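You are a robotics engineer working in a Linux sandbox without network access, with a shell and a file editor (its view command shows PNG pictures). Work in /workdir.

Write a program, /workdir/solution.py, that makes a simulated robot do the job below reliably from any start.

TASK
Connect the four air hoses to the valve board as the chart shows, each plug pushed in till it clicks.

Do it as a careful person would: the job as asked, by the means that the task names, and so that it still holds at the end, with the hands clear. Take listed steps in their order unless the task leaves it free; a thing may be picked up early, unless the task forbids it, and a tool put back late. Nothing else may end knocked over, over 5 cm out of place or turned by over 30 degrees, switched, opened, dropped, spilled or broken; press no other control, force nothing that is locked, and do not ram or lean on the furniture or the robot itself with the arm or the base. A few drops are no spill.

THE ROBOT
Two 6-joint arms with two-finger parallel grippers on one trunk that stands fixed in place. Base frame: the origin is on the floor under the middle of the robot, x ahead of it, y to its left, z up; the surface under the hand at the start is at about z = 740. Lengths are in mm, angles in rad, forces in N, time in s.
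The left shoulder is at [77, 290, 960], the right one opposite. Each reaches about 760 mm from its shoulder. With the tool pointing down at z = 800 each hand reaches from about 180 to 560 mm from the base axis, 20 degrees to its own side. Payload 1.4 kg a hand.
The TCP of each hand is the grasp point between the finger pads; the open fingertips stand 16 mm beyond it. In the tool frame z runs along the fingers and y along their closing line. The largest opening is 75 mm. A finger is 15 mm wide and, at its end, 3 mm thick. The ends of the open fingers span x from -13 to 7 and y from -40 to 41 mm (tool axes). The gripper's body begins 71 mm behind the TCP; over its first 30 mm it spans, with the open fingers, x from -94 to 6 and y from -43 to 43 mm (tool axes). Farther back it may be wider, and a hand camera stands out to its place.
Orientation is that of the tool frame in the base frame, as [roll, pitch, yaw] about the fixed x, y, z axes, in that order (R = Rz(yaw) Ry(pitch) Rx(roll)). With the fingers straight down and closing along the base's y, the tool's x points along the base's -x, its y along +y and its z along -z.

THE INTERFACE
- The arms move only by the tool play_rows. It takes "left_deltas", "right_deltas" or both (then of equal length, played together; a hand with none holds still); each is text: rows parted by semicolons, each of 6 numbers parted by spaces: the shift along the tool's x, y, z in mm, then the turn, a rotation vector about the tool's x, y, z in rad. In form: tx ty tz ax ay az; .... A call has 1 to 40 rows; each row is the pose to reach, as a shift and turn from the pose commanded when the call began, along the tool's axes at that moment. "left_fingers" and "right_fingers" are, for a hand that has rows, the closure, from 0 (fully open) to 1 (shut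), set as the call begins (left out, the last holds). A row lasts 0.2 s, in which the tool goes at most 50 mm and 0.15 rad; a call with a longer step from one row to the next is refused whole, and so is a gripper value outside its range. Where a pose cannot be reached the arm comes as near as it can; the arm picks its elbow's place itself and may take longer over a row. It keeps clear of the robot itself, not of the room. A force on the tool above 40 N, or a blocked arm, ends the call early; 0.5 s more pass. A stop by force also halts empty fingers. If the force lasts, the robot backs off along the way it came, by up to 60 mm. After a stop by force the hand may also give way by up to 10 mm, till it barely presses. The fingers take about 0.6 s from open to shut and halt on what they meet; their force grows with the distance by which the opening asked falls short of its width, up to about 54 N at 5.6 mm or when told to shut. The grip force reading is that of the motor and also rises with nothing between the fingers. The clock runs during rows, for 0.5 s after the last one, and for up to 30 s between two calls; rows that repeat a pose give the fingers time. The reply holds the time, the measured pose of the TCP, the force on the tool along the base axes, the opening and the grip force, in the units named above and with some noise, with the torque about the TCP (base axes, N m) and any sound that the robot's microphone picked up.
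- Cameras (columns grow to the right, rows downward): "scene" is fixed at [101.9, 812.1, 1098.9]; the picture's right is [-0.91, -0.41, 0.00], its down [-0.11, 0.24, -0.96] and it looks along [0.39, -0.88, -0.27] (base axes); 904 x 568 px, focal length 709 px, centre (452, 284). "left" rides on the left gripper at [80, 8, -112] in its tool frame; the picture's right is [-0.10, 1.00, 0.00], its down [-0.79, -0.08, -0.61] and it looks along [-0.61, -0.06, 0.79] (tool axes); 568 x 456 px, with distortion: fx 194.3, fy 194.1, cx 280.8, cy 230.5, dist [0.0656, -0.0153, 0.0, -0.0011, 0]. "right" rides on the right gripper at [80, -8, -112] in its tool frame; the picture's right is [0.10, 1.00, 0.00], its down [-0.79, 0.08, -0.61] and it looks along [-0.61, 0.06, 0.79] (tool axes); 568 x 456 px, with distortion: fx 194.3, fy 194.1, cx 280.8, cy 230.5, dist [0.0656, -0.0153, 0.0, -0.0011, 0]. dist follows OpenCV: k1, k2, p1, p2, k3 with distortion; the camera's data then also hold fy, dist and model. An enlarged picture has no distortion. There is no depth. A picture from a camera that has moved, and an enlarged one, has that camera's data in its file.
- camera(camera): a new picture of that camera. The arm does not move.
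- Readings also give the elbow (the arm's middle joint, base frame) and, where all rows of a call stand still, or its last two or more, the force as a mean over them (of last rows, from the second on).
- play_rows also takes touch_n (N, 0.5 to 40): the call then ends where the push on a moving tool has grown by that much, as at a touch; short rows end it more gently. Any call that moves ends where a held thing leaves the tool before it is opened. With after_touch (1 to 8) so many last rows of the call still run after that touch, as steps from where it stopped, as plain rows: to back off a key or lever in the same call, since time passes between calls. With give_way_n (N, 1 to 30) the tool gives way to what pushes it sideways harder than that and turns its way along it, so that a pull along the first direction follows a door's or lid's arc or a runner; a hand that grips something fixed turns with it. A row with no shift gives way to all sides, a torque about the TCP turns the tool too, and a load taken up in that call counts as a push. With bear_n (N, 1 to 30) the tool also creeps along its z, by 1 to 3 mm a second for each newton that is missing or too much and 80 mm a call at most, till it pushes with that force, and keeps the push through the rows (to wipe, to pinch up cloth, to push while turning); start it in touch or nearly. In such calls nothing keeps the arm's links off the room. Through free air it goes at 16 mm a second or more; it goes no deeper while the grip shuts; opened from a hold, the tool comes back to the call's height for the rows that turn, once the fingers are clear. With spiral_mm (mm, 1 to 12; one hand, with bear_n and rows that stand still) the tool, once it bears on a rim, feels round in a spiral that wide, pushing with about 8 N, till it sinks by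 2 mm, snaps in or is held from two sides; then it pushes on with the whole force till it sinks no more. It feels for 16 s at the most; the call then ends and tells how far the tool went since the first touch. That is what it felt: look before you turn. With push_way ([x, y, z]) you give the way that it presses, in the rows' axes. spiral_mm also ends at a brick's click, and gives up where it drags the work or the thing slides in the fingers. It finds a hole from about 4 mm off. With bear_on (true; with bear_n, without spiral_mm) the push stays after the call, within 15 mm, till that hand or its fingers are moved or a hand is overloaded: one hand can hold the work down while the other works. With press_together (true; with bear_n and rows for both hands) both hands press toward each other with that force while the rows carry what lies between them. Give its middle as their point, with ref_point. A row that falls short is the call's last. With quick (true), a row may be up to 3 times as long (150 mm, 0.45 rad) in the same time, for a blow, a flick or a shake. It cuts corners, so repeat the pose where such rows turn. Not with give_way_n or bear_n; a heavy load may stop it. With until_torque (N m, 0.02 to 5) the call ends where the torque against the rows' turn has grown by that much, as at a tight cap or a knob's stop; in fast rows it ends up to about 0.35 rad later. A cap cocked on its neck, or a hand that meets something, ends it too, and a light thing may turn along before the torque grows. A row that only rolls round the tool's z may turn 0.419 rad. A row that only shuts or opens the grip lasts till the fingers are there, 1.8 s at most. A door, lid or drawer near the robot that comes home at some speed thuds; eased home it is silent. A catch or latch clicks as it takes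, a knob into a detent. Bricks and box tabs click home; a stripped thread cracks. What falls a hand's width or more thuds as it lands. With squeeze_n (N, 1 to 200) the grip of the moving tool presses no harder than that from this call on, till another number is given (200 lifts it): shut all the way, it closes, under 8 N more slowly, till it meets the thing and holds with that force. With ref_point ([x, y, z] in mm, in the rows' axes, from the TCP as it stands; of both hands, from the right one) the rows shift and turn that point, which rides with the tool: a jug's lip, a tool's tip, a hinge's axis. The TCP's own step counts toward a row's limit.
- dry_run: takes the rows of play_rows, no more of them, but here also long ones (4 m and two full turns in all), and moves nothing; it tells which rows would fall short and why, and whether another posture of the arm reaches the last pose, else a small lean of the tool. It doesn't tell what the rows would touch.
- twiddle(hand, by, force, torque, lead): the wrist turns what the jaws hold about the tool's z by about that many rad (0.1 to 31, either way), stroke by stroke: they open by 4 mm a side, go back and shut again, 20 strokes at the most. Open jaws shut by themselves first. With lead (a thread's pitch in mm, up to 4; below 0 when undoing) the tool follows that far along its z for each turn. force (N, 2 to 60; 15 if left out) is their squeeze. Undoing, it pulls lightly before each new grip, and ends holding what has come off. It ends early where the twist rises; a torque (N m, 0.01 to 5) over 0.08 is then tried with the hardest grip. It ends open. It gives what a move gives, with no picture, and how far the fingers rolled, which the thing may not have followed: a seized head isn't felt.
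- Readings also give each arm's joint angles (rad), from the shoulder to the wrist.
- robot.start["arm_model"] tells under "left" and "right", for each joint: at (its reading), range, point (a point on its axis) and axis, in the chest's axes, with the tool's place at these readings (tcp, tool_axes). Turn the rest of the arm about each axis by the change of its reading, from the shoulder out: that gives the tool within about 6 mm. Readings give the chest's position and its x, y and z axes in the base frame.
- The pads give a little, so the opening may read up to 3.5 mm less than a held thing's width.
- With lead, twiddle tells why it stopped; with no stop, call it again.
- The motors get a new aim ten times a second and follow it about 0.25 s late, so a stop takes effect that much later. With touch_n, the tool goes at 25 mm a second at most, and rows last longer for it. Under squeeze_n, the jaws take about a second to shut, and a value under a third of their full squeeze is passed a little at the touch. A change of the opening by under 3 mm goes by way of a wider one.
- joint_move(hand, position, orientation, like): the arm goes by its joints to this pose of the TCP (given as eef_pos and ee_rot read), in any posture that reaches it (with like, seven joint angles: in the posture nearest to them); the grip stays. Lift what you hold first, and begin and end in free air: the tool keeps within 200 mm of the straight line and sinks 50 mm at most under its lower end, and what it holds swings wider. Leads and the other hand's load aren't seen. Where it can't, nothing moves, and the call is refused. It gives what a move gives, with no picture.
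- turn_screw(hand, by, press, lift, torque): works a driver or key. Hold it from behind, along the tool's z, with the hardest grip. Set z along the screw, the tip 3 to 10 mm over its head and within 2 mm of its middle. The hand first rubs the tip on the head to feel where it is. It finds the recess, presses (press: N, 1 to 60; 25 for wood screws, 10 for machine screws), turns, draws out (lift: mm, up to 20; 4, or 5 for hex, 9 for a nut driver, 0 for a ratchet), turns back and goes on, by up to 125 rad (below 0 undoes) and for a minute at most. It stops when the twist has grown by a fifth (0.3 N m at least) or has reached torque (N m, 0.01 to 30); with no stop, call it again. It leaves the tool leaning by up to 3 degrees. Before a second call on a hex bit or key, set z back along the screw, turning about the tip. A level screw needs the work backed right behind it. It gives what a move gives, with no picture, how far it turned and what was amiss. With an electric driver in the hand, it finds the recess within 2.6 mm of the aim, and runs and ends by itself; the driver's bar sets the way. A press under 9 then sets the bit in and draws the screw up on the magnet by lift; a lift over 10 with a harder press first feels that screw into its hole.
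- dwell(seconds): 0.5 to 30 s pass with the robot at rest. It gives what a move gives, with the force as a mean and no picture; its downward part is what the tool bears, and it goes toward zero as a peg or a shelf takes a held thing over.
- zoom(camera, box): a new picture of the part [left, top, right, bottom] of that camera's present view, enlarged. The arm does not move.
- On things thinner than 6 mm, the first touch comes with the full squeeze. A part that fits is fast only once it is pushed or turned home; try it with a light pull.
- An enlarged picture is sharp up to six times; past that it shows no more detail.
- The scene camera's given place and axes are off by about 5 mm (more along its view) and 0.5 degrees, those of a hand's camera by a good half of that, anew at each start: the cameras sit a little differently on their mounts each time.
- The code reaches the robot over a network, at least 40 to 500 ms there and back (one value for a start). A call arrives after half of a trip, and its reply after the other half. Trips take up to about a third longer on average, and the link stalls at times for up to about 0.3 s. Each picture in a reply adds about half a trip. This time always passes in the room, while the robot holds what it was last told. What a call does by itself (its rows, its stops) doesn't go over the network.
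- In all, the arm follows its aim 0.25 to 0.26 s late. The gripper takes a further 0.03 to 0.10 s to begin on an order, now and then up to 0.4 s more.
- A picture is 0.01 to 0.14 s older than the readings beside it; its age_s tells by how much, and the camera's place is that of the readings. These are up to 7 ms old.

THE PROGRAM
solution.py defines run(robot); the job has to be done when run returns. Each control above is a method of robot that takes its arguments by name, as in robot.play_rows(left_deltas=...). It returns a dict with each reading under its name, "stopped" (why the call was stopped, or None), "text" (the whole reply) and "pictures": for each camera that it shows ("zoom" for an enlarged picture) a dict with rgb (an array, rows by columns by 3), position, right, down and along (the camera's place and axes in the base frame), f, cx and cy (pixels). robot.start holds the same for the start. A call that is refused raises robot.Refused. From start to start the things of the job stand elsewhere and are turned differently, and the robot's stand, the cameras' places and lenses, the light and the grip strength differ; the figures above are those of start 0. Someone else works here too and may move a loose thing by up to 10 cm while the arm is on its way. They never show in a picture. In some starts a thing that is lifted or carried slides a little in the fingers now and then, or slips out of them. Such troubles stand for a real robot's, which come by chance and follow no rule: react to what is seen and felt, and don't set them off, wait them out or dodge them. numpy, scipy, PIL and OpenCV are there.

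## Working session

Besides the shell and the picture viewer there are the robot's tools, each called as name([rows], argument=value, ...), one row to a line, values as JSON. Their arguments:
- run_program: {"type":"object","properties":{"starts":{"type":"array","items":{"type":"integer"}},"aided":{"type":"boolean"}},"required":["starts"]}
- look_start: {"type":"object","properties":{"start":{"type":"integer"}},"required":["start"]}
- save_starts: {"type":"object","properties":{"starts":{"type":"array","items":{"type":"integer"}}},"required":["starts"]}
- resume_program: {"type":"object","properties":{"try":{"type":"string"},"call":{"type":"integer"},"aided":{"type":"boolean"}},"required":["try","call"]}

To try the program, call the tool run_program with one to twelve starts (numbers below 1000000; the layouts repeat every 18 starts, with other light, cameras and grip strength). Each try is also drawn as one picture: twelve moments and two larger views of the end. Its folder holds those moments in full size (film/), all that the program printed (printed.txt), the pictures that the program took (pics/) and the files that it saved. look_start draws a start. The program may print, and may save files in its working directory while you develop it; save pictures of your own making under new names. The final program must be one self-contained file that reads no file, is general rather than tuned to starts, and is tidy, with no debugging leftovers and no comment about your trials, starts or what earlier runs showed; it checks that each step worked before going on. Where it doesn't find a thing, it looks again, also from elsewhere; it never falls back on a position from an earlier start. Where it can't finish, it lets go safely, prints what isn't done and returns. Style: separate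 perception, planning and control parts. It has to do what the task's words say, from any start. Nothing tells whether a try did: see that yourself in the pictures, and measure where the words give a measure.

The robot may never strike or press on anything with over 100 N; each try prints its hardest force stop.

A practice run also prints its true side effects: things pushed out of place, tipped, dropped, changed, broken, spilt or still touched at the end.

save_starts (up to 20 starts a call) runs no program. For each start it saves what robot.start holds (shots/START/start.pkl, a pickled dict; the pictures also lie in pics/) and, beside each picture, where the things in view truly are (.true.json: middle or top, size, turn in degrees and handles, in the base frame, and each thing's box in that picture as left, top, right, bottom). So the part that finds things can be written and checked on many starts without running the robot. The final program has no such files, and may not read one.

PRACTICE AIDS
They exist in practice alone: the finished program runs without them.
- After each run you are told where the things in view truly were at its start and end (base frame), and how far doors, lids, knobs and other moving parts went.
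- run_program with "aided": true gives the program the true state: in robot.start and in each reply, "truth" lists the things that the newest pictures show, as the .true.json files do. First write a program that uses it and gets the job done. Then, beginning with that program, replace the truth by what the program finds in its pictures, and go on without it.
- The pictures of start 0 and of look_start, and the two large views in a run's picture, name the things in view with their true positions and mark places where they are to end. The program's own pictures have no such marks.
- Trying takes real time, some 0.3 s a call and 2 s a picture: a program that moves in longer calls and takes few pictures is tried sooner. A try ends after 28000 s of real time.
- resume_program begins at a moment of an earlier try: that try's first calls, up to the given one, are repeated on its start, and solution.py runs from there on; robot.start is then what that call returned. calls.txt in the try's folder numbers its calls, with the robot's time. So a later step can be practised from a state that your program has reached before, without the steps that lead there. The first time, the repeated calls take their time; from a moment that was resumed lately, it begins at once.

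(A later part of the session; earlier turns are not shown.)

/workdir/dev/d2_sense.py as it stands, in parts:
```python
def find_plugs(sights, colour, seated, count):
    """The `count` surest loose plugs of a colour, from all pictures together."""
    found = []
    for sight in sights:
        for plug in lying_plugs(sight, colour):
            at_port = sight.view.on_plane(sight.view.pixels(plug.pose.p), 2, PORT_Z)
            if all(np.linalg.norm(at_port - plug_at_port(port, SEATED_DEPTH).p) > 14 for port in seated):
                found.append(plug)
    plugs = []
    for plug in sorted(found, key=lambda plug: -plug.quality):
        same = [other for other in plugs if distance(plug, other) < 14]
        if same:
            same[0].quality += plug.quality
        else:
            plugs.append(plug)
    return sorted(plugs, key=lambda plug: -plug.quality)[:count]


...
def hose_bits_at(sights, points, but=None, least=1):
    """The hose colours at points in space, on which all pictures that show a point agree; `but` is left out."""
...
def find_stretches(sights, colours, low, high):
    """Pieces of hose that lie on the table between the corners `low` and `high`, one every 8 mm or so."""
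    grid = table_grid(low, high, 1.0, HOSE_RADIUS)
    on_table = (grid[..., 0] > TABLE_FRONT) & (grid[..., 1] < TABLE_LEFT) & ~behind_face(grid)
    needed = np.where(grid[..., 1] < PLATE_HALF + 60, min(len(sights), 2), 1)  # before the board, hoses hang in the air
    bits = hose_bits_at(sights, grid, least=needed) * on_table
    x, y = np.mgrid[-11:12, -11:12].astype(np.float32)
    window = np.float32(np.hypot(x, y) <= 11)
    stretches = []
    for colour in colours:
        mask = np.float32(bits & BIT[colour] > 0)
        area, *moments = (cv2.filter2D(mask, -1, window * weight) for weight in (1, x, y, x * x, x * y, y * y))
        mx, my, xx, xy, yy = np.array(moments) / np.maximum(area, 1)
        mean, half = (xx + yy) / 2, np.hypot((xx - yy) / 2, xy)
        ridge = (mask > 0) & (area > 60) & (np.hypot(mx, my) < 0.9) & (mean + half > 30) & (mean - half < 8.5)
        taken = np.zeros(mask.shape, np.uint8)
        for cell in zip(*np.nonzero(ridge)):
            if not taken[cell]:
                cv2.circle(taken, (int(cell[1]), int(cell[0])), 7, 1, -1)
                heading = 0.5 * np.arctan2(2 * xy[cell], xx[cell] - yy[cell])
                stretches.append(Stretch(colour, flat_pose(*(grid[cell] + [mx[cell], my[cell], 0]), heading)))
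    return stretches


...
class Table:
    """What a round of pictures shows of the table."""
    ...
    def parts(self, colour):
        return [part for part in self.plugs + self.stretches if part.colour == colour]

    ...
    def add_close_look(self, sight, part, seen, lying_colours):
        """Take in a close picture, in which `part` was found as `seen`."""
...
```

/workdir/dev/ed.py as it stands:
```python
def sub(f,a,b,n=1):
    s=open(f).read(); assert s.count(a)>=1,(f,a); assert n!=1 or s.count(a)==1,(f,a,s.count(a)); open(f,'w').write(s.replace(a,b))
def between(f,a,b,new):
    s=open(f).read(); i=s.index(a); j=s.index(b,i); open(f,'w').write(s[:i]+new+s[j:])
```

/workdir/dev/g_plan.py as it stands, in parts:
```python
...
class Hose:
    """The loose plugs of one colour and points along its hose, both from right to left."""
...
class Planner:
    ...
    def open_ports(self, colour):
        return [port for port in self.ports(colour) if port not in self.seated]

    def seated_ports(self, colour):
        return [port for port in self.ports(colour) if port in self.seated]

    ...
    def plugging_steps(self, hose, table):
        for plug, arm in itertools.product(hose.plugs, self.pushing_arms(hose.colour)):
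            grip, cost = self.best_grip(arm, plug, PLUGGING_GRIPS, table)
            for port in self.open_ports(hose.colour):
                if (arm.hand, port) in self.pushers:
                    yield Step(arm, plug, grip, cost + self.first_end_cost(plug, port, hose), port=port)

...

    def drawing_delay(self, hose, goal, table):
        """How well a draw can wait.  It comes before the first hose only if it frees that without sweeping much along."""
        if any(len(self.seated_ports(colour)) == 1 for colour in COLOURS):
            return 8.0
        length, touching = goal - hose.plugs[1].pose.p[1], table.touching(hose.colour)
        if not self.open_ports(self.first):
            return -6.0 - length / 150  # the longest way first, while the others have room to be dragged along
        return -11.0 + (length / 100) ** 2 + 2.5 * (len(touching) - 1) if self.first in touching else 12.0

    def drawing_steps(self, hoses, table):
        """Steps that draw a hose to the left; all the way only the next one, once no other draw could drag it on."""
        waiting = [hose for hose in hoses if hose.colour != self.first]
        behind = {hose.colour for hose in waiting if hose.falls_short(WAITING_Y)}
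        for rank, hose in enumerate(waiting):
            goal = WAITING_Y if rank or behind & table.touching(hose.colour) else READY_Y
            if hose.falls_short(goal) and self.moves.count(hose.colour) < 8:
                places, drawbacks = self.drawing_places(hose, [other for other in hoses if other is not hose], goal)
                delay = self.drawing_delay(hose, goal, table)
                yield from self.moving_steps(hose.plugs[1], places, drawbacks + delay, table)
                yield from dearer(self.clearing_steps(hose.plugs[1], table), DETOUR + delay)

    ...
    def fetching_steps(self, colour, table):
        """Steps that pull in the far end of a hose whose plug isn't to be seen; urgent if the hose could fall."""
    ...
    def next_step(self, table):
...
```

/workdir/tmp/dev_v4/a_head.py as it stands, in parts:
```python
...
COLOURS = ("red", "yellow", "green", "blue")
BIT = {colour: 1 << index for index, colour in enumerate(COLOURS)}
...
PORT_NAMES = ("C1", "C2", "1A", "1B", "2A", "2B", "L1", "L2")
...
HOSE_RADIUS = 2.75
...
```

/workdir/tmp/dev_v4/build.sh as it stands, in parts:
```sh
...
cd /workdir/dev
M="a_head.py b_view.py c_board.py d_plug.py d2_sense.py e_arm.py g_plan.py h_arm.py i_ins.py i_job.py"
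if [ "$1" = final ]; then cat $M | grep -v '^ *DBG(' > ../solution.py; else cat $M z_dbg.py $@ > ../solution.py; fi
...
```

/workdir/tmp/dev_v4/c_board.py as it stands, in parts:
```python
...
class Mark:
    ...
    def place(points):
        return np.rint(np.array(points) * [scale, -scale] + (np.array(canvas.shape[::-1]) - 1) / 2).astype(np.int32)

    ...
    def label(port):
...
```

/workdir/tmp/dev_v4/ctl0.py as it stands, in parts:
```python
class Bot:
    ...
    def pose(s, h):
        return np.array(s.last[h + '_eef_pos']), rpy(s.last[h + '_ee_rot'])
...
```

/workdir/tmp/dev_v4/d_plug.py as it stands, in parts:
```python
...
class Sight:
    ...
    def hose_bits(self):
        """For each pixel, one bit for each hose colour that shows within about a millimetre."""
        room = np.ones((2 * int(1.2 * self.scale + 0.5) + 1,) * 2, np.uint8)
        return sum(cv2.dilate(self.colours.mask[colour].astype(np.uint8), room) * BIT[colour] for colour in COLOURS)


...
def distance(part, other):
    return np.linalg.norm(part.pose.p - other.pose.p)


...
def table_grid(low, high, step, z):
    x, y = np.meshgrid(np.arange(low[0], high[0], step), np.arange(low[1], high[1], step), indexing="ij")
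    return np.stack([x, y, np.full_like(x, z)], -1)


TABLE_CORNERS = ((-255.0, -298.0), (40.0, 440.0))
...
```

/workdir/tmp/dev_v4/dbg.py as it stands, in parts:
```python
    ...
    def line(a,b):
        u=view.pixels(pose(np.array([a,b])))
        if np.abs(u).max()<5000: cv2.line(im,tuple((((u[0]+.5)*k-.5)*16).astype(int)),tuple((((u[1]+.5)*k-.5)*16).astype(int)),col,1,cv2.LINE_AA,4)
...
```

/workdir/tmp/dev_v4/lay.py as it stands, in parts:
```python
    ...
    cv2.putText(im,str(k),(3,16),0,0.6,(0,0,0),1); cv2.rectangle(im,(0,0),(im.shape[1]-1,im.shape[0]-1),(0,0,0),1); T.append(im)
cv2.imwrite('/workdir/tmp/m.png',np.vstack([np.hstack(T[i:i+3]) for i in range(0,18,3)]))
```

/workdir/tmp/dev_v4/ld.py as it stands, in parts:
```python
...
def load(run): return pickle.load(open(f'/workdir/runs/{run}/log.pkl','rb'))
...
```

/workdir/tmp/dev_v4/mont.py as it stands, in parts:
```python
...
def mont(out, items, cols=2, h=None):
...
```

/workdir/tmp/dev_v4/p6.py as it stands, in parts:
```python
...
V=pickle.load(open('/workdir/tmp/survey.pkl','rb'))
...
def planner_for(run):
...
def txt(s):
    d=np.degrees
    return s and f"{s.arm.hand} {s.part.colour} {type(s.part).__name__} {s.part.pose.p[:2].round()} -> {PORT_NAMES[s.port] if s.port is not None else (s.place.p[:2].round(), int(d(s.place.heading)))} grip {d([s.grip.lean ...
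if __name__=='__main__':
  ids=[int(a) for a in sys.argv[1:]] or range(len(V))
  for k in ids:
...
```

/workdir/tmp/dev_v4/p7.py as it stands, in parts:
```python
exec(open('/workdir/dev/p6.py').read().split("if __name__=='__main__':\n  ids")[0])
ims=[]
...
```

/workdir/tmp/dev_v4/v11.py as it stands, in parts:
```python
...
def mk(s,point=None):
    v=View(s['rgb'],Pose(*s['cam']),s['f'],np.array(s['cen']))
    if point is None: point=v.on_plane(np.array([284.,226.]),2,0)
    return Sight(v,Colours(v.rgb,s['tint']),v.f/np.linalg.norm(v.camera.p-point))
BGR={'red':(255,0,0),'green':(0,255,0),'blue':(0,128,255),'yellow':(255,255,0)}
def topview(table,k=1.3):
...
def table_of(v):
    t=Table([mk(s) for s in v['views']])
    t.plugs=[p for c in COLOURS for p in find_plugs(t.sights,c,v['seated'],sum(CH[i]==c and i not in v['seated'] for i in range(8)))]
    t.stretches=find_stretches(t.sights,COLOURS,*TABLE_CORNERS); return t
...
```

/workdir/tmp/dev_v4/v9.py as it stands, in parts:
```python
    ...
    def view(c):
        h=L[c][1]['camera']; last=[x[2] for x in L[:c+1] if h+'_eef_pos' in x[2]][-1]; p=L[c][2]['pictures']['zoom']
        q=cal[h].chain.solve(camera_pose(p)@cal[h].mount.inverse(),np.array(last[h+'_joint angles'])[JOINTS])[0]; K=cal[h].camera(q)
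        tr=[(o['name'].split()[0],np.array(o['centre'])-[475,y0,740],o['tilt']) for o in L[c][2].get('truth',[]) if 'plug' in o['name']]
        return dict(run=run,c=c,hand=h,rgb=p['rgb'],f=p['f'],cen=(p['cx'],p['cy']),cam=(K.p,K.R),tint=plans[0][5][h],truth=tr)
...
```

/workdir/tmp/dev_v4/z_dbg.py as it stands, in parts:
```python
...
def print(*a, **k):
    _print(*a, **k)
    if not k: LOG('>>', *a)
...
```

```bash
cd /workdir/dev; python3 - <<'E'
exec(open('ed.py').read())
between('d2_sense.py','    def parts(self','    def add_close_look(','''    def line(self, colour):
        """Points all along a hose from right to left, also where it is hidden or lifted off the table."""
        points = [part.pose.p for part in self.plugs + self.stretches if part.colour == colour]
        points.sort(key=lambda point: point[1])
        between = [np.linspace(a, b, int(np.linalg.norm(b - a) / 12) + 1, endpoint=False)
                   for a, b in zip(points, points[1:])]
        return np.concatenate([*between, np.reshape(points[-1:], (-1, 3))])

    def touching(self, colour):
        """The colours of the hoses that lie across this one or close by it."""
        own = self.line(colour)[:, None]
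        return {other for other in COLOURS
                if other != colour and (np.linalg.norm(own - self.line(other), axis=-1) < 25).any()}

''')
between('g_plan.py','        hoses = []\n','        return sorted((hose','''        plugs = sorted(table.plugs, key=lambda plug: plug.pose.p[1])
        hoses = [Hose(colour, [plug for plug in plugs if plug.colour == colour], table.line(colour)) for colour in COLOURS]
''')
E
cat > p8.py <<'E'
exec(open('/workdir/dev/p6.py').read().split("if __name__=='__main__':\n  ids")[0])
ims=[]
for k in map(int,sys.argv[1:]):
    v=V[k]; P=planner_for(v['run']); P.seated=set(v['seated']); t=table_of(v); print('==',k,v['run'],[PORT_NAMES[p] for p in v['seated']],{c[0]:''.join(o[0] for o in t.touching(c)) for c in COLOURS})
    hs=P.hoses(t); im,px=topview(t,1.0); ims.append(im)
    for s in sorted(P.drawing_steps(hs,t),key=lambda s:s.cost)[:3]: print('   draw',txt(s))
    for c in COLOURS:
        for s in sorted(P.fetching_steps(c,t),key=lambda s:s.cost)[:1]: print('   fetch',txt(s))
    for s in sorted(P.plugging_steps(hs[0],t),key=lambda s:s.cost)[:2]: print('   plug',txt(s))
    s=P.next_step(t)
    if s is not None:
        cv2.circle(im,px(s.part.pose.p),9,(255,0,255),1)
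        if s.place is not None: cv2.arrowedLine(im,px(s.part.pose.p),px(s.place.p),(0,0,0),1,tipLength=0.05)
    cv2.putText(im,str(k),(5,25),0,0.9,(255,255,255),2)
mont('/workdir/tmp/m.png',ims,2,None)
E
./build.sh; python3 p8.py 0 31 66 94 80 27
```

```text
== 0 025_start60 [] {'r': 'b', 'y': 'b', 'g': 'b', 'b': 'gyr'}
   draw right blue Plug [-190.    1.] -> (array([-190.,   55.]), 90) grip [15.  0.  0.] gap 26 cost 4.6
   draw left blue Plug [-190.    1.] -> (array([-190.,   55.]), 90) grip [  0.   0. 180.] gap 26 cost 4.9
   draw left blue Stretch [-155.  -11.] -> (array([-171.,   18.]), -88) grip [15.  0.  0.] gap 15 cost 7.4
   plug right green Plug [-36. 153.] -> 2B grip [38. -8. -8.] gap 29 cost 7.5
   plug left green Plug [-36. 153.] -> 2B grip [ 38.  -8. -16.] gap 32 cost 8.2
== 31 025_start41 ['1A', '2B', 'L1'] {'r': '', 'y': 'b', 'g': '', 'b': 'y'}
   plug left blue Plug [-96. 333.] -> C2 grip [38.  8.  8.] gap 29 cost 26.0
== 66 025_start47 [] {'r': '', 'y': '', 'g': 'b', 'b': 'g'}
   draw left blue Plug [-101.   87.] -> (array([-90., 235.]), 90) grip [ 15. -10. 180.] gap 26 cost -3.0
   draw right blue Plug [-101.   87.] -> (array([-90., 160.]), 90) grip [15.  0.  0.] gap 26 cost -2.5
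   draw left blue Stretch [-97.  53.] -> (array([-91., 202.]), -87) grip [15.  0.  0.] gap 15 cost -1.7
   plug right green Plug [-118. -161.] -> L1 grip [33. -8. 16.] gap 32 cost 3.6
   plug left green Plug [-118. -161.] -> 2B grip [38.  8. -8.] gap 29 cost 5.5
== 94 025_start50 [] {'r': 'ygb', 'y': 'r', 'g': 'rb', 'b': 'gr'}
   draw left red Plug [-43.  67.] -> (array([-60., 155.]), 90) grip [  0.   0. 180.] gap 26 cost 0.8
   draw right red Plug [-43.  67.] -> (array([-60., 155.]), 90) grip [ 28. -10.   0.] gap 26 cost 1.2
   draw right blue Stretch [-104.   57.] -> (array([-149.,  171.]), -88) grip [ 15.  -9. 180.] gap 10 cost 1.7
   plug right green Plug [ -63. -125.] -> L1 grip [33.  8.  8.] gap 29 cost 0.8
   plug left green Plug [ -63. -125.] -> 2B grip [38.  0.  0.] gap 26 cost 2.5
== 80 025_start44 [] {'r': 'y', 'y': 'r', 'g': 'b', 'b': 'g'}
   draw left blue Stretch [-102.   68.] -> (array([-136.,  181.]), -81) grip [15.  0.  0.] gap 15 cost -2.7
   draw right blue Stretch [-102.   68.] -> (array([-136.,  156.]), -81) grip [ 15.  -9. 180.] gap 15 cost -2.0
   draw left blue Stretch [-105.   86.] -> (array([-138.,  199.]), -84) grip [15.  0.  0.] gap 10 cost -1.6
   plug right green Plug [-100.  205.] -> 2B grip [38.  0.  8.] gap 29 cost 8.2
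   plug left green Plug [-100.  205.] -> 2B grip [ 38.   0. -16.] gap 32 cost 8.8
== 27 025_start41 ['2B', 'L1'] {'r': '', 'y': 'b', 'g': '', 'b': 'y'}
   draw left blue Stretch [-82.  74.] -> (array([-89., 148.]), 80) grip [15.  0.  0.] gap 15 cost -1.3
   draw left blue Stretch [-82.  74.] -> (array([-89., 148.]), 80) grip [ 15.   0. 180.] gap 15 cost -1.3
   draw right blue Stretch [-82.  74.] -> (array([-89., 148.]), 80) grip [15.  0.  0.] gap 15 cost -1.3
   plug left blue Plug [ -90. -152.] -> 1A grip [38.  8.  0.] gap 26 cost 13.6
   plug right blue Plug [ -90. -152.] -> 1A grip [38.  0. 24.] gap 36 cost 15.1
```

View /workdir/tmp/m.png

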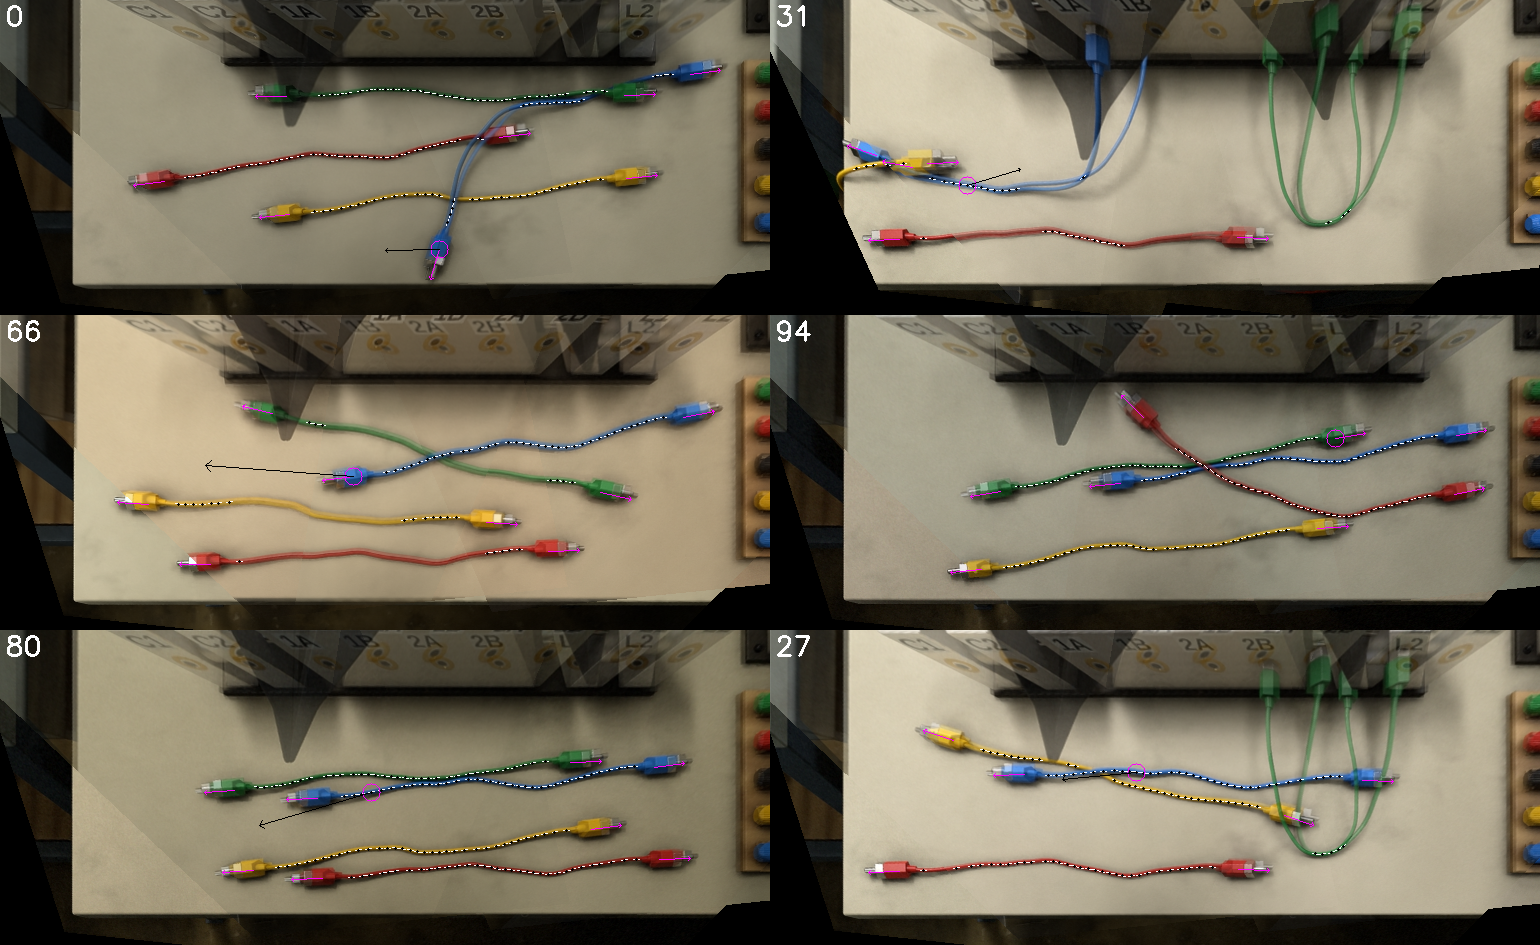

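```bash
cd /workdir/dev; cat > p9.py <<'E'
exec(open('/workdir/dev/p6.py').read().split("if __name__=='__main__':\n  ids")[0])
v=V[31]; t=table_of(v); print([(p.colour,p.pose.p.round(),round(p.quality,2)) for p in t.plugs]); print([s.pose.p.round() for s in t.stretches if s.colour=='yellow'])
v=V[66]; t=table_of(v); ims=[]
for s in t.sights:
    m=np.zeros_like(s.view.rgb)
    for c in COLOURS: m[s.colours.mask[c]]=BGR[c]
    ims+= [s.view.rgb.copy(),m]
mont('/workdir/tmp/m.png',ims[:2]+ims[4:6]+ims[2:4]+ims[6:],4,None)
E
python3 p9.py
```

```text
[('red', array([-177.,  -28.,    7.]), np.float64(1.34)), ('red', array([-180.,  311.,    7.]), np.float64(0.69)), ('yellow', array([-104.,  282.,    7.]), np.float64(0.47)), ('yellow', array([-108.,  297.,    7.]), np.float64(0.2)), ('blue', array([-96., 333.,   6.]), np.float64(0.36))]
[array([-108.,  353.,    3.]), array([-106.,  343.,    3.]), array([-105.,  322.,    3.]), array([-105.,  336.,    3.]), array([-104.,  307.,    3.])]
```

View /workdir/tmp/m.png

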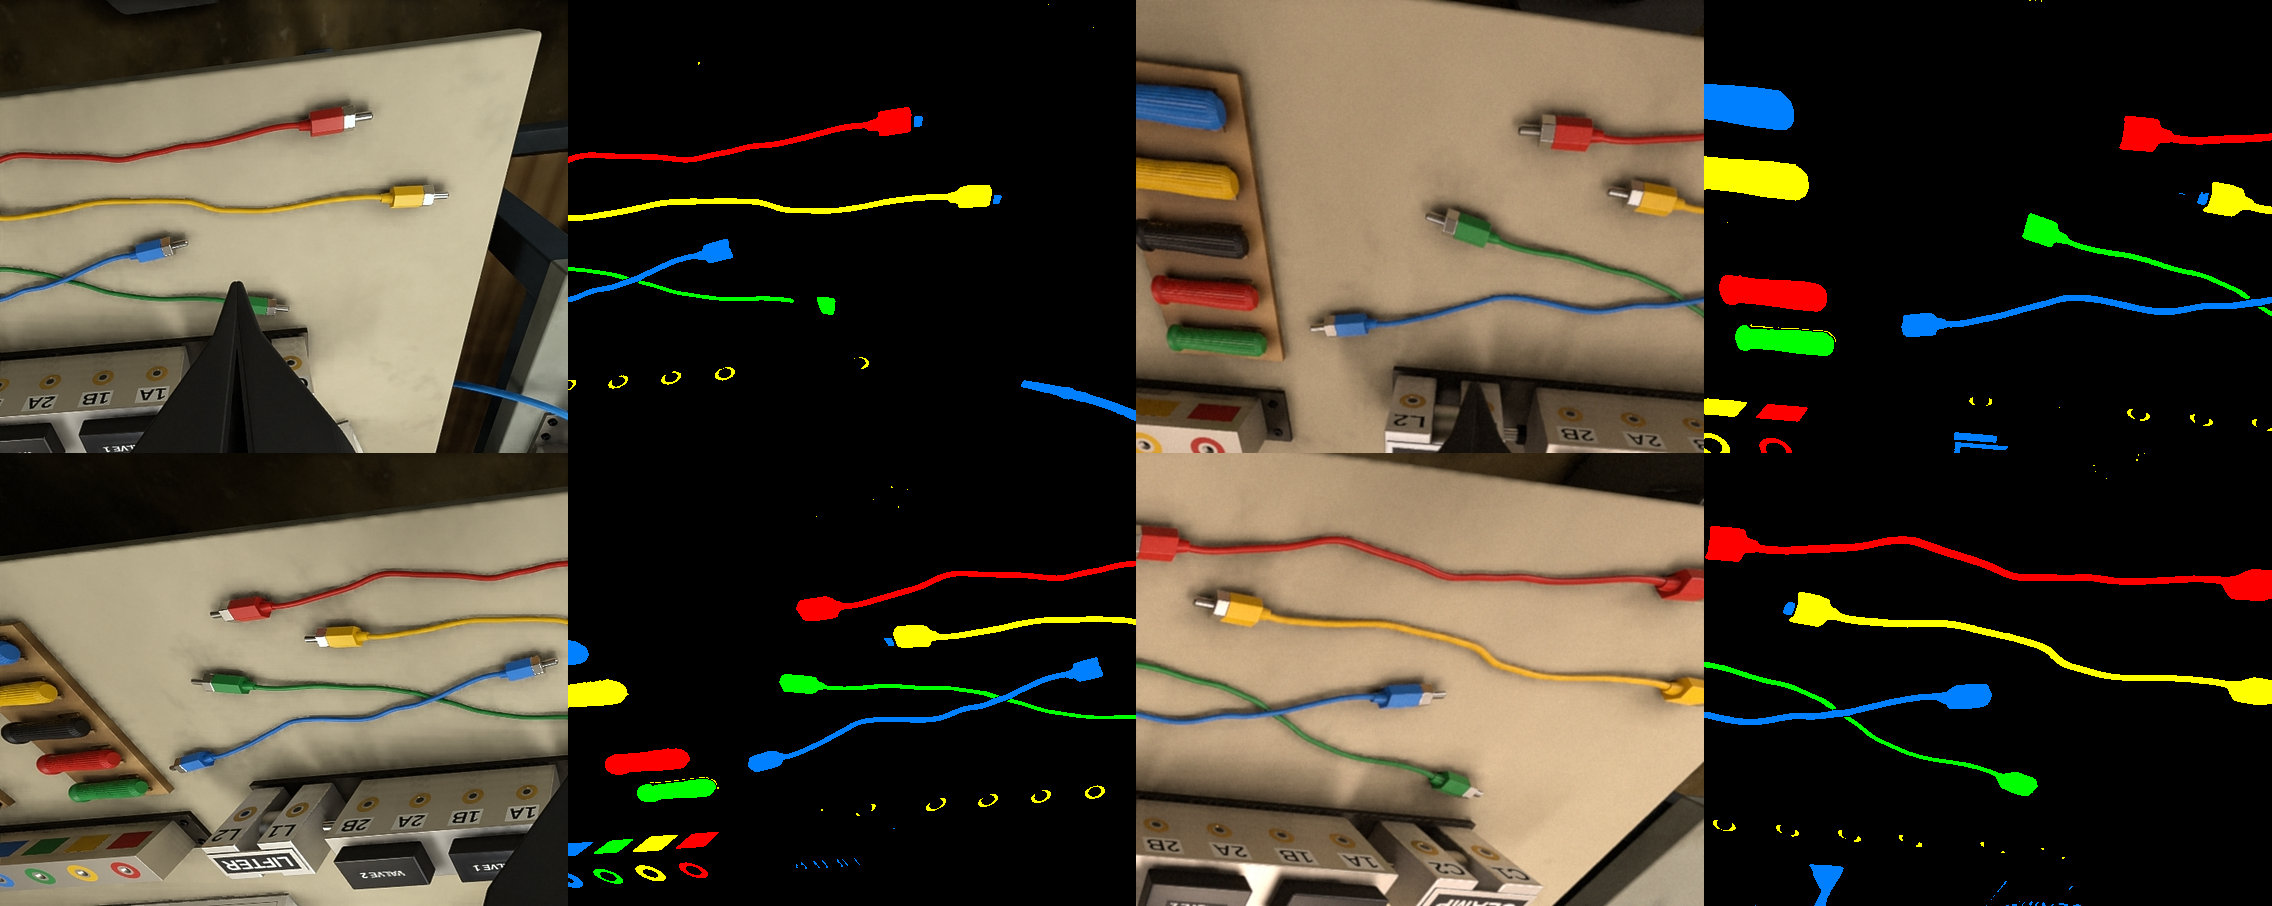

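```bash
cd /workdir/dev; cat > p9.py <<'E'
exec(open('/workdir/dev/p6.py').read().split("if __name__=='__main__':\n  ids")[0])
for k in (66,31,24,94,48):
    v=V[k]; t=Table([mk(s) for s in v['views']]); g=table_grid(*TABLE_CORNERS,0.5,HOSE_RADIUS)
    print(k)
    for y in (-50,20,90,160):
        j=int((y-TABLE_CORNERS[0][1])/0.5); out=[]
        for s in t.sights+[None]:
            b=hose_bits_at([s] if s else t.sights,g[:,j:j+1])[:,0]&BIT['red']>0; x=g[b,j,0]
            out.append(f'{x.mean():.1f}/{len(x)/2}' if len(x) else '-')
        print('  ',y,out)
E
python3 p9.py
```

```text
66
   -50 ['-', '-179.5/5.5', '-176.8/6.0', '-176.8/5.0', '-178.0/2.5']
   20 ['-187.2/6.0', '-187.5/5.5', '-', '-184.2/5.0', '-185.8/2.0']
   90 ['-178.8/5.0', '-178.5/5.5', '-', '-175.8/5.0', '-177.2/2.0']
   160 ['-183.5/5.5', '-', '-', '-180.8/5.0', '-182.0/2.5']
31
   -50 ['-', '-', '-', '-', '-']
   20 ['-175.2/7.0', '-175.5/5.5', '-', '-179.0/4.5', '-177.5/1.5']
   90 ['-183.8/7.0', '-184.0/5.5', '-', '-186.5/5.5', '-185.2/3.0']
   160 ['-169.0/6.5', '-', '-', '-172.0/4.5', '-171.0/2.5']
24
   -50 ['-', '-178.2/6.0', '-179.5/6.5', '-179.5/5.5', '-179.0/4.5']
   20 ['-177.2/5.0', '-177.2/6.0', '-', '-178.8/5.0', '-178.0/3.5']
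   90 ['-180.5/5.5', '-180.2/5.0', '-', '-183.0/5.5', '-181.5/2.5']
   160 ['-', '-', '-', '-', '-']
94
   -50 ['-', '-116.0/6.5', '-117.0/7.5', '-117.0/5.5', '-116.8/5.0']
   20 ['-80.8/9.0', '-80.2/9.0', '-', '-84.0/6.5', '-82.8/4.0']
   90 ['-', '-', '-', '-', '-']
   160 ['-', '-', '-', '-', '-']
48
   -50 ['-', '-183.2/6.0', '-182.8/7.0', '-182.8/6.0', '-183.0/5.5']
   20 ['-186.8/6.0', '-186.8/6.0', '-', '-186.8/5.0', '-186.8/5.0']
   90 ['-185.5/4.5', '-185.0/5.5', '-', '-185.5/4.5', '-185.5/4.5']
   160 ['-193.5/5.5', '-', '-', '-194.0/5.5', '-193.8/5.0']
```

```bash
cd /workdir/dev; python3 - <<'E'
exec(open('ed.py').read())
sub('d_plug.py','int(1.2 * self.scale + 0.5)','int(1.0 * self.scale + 1.4)')
sub('d_plug.py','within about a millimetre','within a millimetre or two')
sub('d_plug.py','same = [other for other in plugs if distance(plug, other) < 14]','same = [other for other in plugs if distance(plug, other) < 22]')
sub('d2_sense.py','(area > 60)','(area > 42)')
sub('d2_sense.py','(mean - half < 8.5)','(mean - half < 9)')
sub('g_plan.py','-11.0 + (length / 100) ** 2 + 2.5 * (len(touching) - 1) if','-14.0 + 2 * (length / 100) ** 2 + len(touching) if')
E
./build.sh; python3 p8.py 0 31 66 94 80 27
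```

```text
== 0 025_start60 [] {'r': 'b', 'y': 'b', 'g': 'b', 'b': 'ryg'}
   draw right blue Plug [-190.    1.] -> (array([-190.,   55.]), 90) grip [15.  0.  0.] gap 26 cost 4.6
   draw left blue Plug [-190.    1.] -> (array([-190.,   55.]), 90) grip [  0.   0. 180.] gap 26 cost 4.9
   draw left blue Stretch [-156.  -10.] -> (array([-171.,   19.]), -87) grip [15.  0.  0.] gap 15 cost 6.9
   plug right green Plug [-36. 153.] -> 2B grip [38. -8. -8.] gap 29 cost 7.5
   plug left green Plug [-36. 153.] -> 2B grip [ 38.  -8. -16.] gap 32 cost 8.2
== 31 025_start41 ['1A', '2B', 'L1'] {'r': '', 'y': 'b', 'g': '', 'b': 'y'}
   plug left blue Plug [-96. 333.] -> C2 grip [38.  8.  8.] gap 29 cost 26.0
== 66 025_start47 [] {'r': '', 'y': '', 'g': 'b', 'b': 'g'}
   draw left blue Plug [-101.   87.] -> (array([-90., 235.]), 90) grip [ 15. -10. 180.] gap 26 cost -2.9
   draw right blue Plug [-101.   87.] -> (array([-90., 160.]), 90) grip [15.  0.  0.] gap 26 cost -2.3
   draw left blue Stretch [-97.  53.] -> (array([-91., 201.]), -87) grip [15.  0.  0.] gap 15 cost -1.6
   plug right green Plug [-118. -161.] -> L1 grip [33. -8. 16.] gap 32 cost 3.6
   plug left green Plug [-118. -161.] -> 2B grip [38.  8. -8.] gap 29 cost 5.5
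== 94 025_start50 [] {'r': 'ygb', 'y': 'r', 'g': 'rb', 'b': 'rg'}
   draw left red Plug [-43.  67.] -> (array([-60., 155.]), 90) grip [ 15.  10. 195.] gap 32 cost 1.8
   draw left red Stretch [-70.  39.] -> (array([-59., 142.]), 97) grip [ 15.   0. 180.] gap 15 cost 1.9
   draw right red Plug [-43.  67.] -> (array([-60., 155.]), 90) grip [ 28. -10. -15.] gap 32 cost 2.1
   plug right green Plug [ -63. -125.] -> L1 grip [33.  8.  8.] gap 29 cost 0.8
   plug left green Plug [ -63. -125.] -> 2B grip [38.  0.  0.] gap 26 cost 2.5
== 80 025_start44 [] {'r': 'y', 'y': 'r', 'g': 'b', 'b': 'g'}
   draw left blue Stretch [-105.   84.] -> (array([-138.,  197.]), -84) grip [15.  9.  0.] gap 10 cost -1.2
   draw left blue Stretch [-101.   63.] -> (array([-135.,  176.]), -81) grip [15.  9.  0.] gap 10 cost -0.7
   draw right blue Stretch [-105.   84.] -> (array([-138.,  147.]), -84) grip [ 15.  -9. 180.] gap 10 cost -0.5
   plug right green Plug [-100.  205.] -> 2B grip [38.  0.  8.] gap 29 cost 8.2
   plug left green Plug [-100.  205.] -> 2B grip [ 38.   0. -16.] gap 32 cost 8.8
== 27 025_start41 ['2B', 'L1'] {'r': '', 'y': 'b', 'g': '', 'b': 'y'}
   draw left blue Stretch [-81.  85.] -> (array([-88., 159.]), 86) grip [ 15.   0. 180.] gap 10 cost 2.1
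   draw left yellow Stretch [-61. 226.] -> (array([-23., 226.]), 73) grip [15.  0.  0.] gap 15 cost 3.1
   draw left yellow Stretch [-61. 226.] -> (array([-23., 226.]), 73) grip [ 15.   0. 180.] gap 15 cost 3.1
   plug left blue Plug [ -90. -152.] -> 1A grip [38.  8.  0.] gap 26 cost 13.6
   plug right blue Plug [ -90. -152.] -> 1A grip [38.  0. 24.] gap 36 cost 15.3Traceback (most recent call last):
  File "<stdin>", line 4, in <module>
  File "<string>", line 2, in sub
AssertionError: ('d_plug.py', 'same = [other for other in plugs if distance(plug, other) < 14]')
```

View /workdir/tmp/m.png

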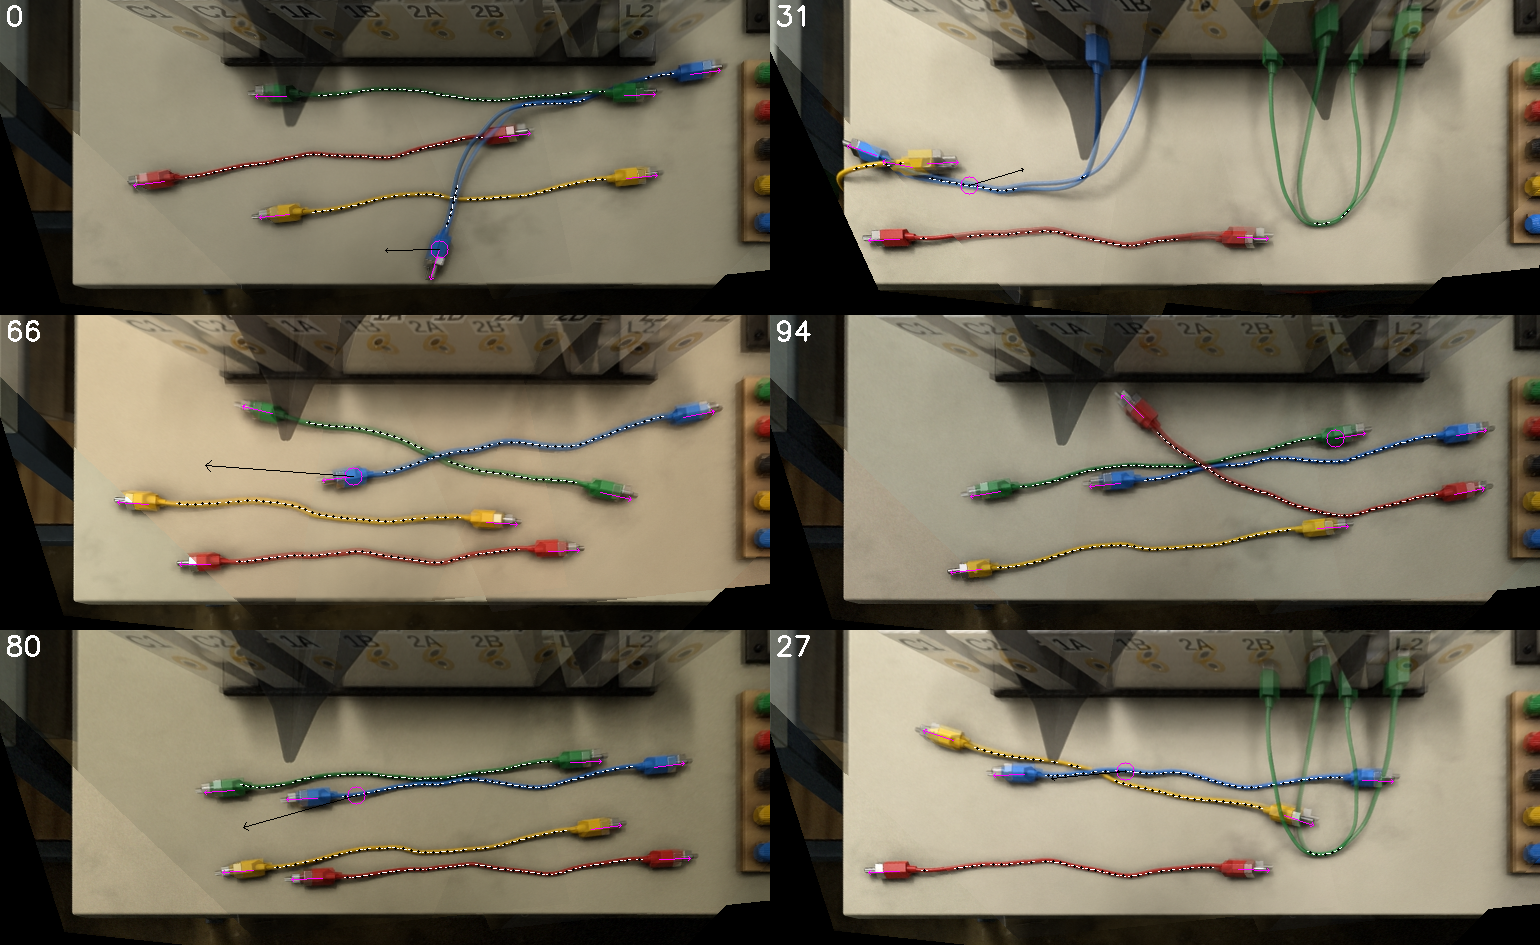

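```bash
cd /workdir/dev; python3 - <<'E'
exec(open('ed.py').read())
sub('d2_sense.py','same = [other for other in plugs if distance(plug, other) < 14]','same = [other for other in plugs if distance(plug, other) < 22]') if 'same = [other' in open('d2_sense.py').read() else print('no')
sub('d2_sense.py','(area > 60)','(area > 42)')
sub('d2_sense.py','(mean - half < 8.5)','(mean - half < 9)')
sub('d2_sense.py','''    def add_close_look(''','''    def lies_on(self, colour, other):
        """Whether a hose lies across another one: the pictures then show that one in two pieces that end at it."""
        for sight in self.sights:
            pieces = ndimage.label(sight.colours.mask[other])[0]
            met = np.setdiff1d(pieces[sight.hose_bits & BIT[colour] > 0], 0)
            if (np.bincount(pieces.ravel())[met] > 60).sum() > 1:
                return True
        return False

    def add_close_look(''')
between('g_plan.py','    def drawing_delay(self','    def drawing_steps(','''    def drawing_delay(self, hose, goal, table):
        """How well a draw can wait.  It comes before the first hose only if it frees that one."""
        length, touching = goal - hose.plugs[1].pose.p[1], table.touching(hose.colour)
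        if any(len(self.seated_ports(colour)) == 1 for colour in COLOURS):
            return 8.0
        if not self.open_ports(self.first):
            return -6.0 - length / 150  # the longest way first, while the others have room to be dragged along
        if self.first not in touching:
            return 12.0
        swept = (length / 100) ** 2 + 2.5 * (len(touching) - 1)
        return -12.0 if table.lies_on(hose.colour, self.first) else swept - 6.0

''')
E
cat > p9.py <<'E'
exec(open('/workdir/dev/p6.py').read().split("if __name__=='__main__':\n  ids")[0])
for f in ('survey','survey_a','survey_b'):
    W=pickle.load(open(f'/workdir/tmp/{f}.pkl','rb')); seen=set()
    for k,v in enumerate(W):
        if v['run'] in seen: continue
        seen.add(v['run']); t=table_of(v); P=planner_for(v['run']); P.seated=set()
        print(f,k,v['run'],'L',int(v['run'].split('start')[1])%18,{c[0]:''.join(o[0] for o in t.touching(c)) for c in COLOURS},'on',[a[0]+b[0] for a in COLOURS for b in COLOURS if a!=b and t.lies_on(a,b)],txt(P.next_step(t)),flush=True)
E
./build.sh; python3 p9.py; python3 p8.py 31
```

```text
survey 0 025_start60 L 6 {'r': 'b', 'y': 'b', 'g': 'b', 'b': 'ryg'} on ['gb', 'br', 'by'] right green Plug [-36. 153.] -> 2B grip [38. -8. -8.] gap 29 cost 7.5
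survey 24 025_start41 L 5 {'r': '', 'y': 'b', 'g': '', 'b': 'y'} on ['by'] right green Plug [ -46. -222.] -> L1 grip [38.  0.  8.] gap 29 cost 0.2
survey 48 025_start57 L 3 {'r': '', 'y': 'b', 'g': 'b', 'b': 'yg'} on ['yg'] right green Plug [ -51. -184.] -> L1 grip [38.  0.  8.] gap 29 cost 0.2
survey 66 025_start47 L 11 {'r': '', 'y': '', 'g': 'b', 'b': 'g'} on ['bg'] left blue Plug [-101.   87.] -> (array([-90., 235.]), 90) grip [ 15. -10. 180.] gap 26 cost -8.9
survey 80 025_start44 L 8 {'r': 'y', 'y': 'r', 'g': 'b', 'b': 'g'} on [] left blue Stretch [-105.   84.] -> (array([-138.,  197.]), -84) grip [15.  9.  0.] gap 10 cost 3.8
survey 94 025_start50 L 14 {'r': 'byg', 'y': 'r', 'g': 'rb', 'b': 'rg'} on ['rg', 'rb', 'yg', 'gb', 'bg'] left red Plug [-43.  67.] -> (array([-60., 155.]), 90) grip [ 15.  10. 195.] gap 32 cost -7.8
survey_a 0 024_start42 L 6 {'r': 'b', 'y': 'b', 'g': 'b', 'b': 'ryg'} on ['yb', 'gb', 'br', 'by'] right green Plug [-36. 153.] -> 2B grip [38. -8. -8.] gap 29 cost 7.5
survey_a 15 024_start39 L 3 {'r': '', 'y': 'b', 'g': 'b', 'b': 'yg'} on [] right green Plug [ -51. -184.] -> L1 grip [38.  0.  8.] gap 29 cost 0.2
survey_a 31 024_start37 L 1 {'r': 'y', 'y': 'r', 'g': '', 'b': ''} on [] right green Plug [ -48. -181.] -> L1 grip [38.  0. 16.] gap 32 cost 0.9
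survey_a 43 024_start38 L 2 {'r': '', 'y': 'b', 'g': 'b', 'b': 'yg'} on ['bg'] left blue Plug [-25.  83.] -> (array([-80., 230.]), 90) grip [  0.  18. 180.] gap 26 cost -7.8
survey_a 55 024_start40 L 4 {'r': 'by', 'y': 'r', 'g': '', 'b': 'r'} on ['ry'] right green Plug [ -64. -163.] -> L1 grip [38.  0. 16.] gap 32 cost 0.9
survey_a 70 024_start43 L 7 {'r': '', 'y': 'b', 'g': '', 'b': 'y'} on [] right green Plug [ -52. -125.] -> L1 grip [38.  0. 24.] gap 36 cost 2.0
survey_a 82 023_start0 L 0 {'r': '', 'y': '', 'g': 'b', 'b': 'g'} on [] left blue Plug [-84.  86.] -> (array([-80., 210.]), 90) grip [ 15.   0. 180.] gap 26 cost 2.0
survey_a 94 023_start16 L 16 {'r': 'y', 'y': 'r', 'g': 'b', 'b': 'g'} on ['bg'] left red Plug [-216.  164.] -> (array([-187.,  164.]), 107) grip [ 15.   0. 180.] gap 26 cost -14.0
survey_b 0 021_start12 L 12 {'r': '', 'y': '', 'g': 'b', 'b': 'g'} on [] left blue Plug [-70. 113.] -> (array([-60., 235.]), 90) grip [ 15.  10. 180.] gap 26 cost 1.3
survey_b 13 023_start16 L 16 {'r': 'y', 'y': 'r', 'g': 'b', 'b': 'g'} on ['bg'] left red Plug [-216.  164.] -> (array([-187.,  164.]), 107) grip [ 15.   0. 180.] gap 26 cost -14.0
survey_b 28 021_start8 L 8 {'r': 'y', 'y': 'r', 'g': 'b', 'b': 'g'} on [] left blue Stretch [-106.   90.] -> (array([-140.,  205.]), -91) grip [15.  9.  0.] gap 10 cost 3.7
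survey_b 39 021_start14 L 14 {'r': 'byg', 'y': 'r', 'g': 'rb', 'b': 'rg'} on ['rg', 'rb', 'gb', 'bg'] left red Plug [-42.  66.] -> (array([-60., 155.]), 90) grip [ 15.  10. 195.] gap 32 cost -7.6
== 31 025_start41 ['1A', '2B', 'L1'] {'r': '', 'y': 'b', 'g': '', 'b': 'y'}
   fetch left yellow Stretch [-108.  353.] -> (array([-95., 154.]), -73) grip [15.  0. 15.] gap 20 cost -11.3
   plug left blue Plug [-96. 333.] -> C2 grip [38.  8.  8.] gap 29 cost 26.0
```

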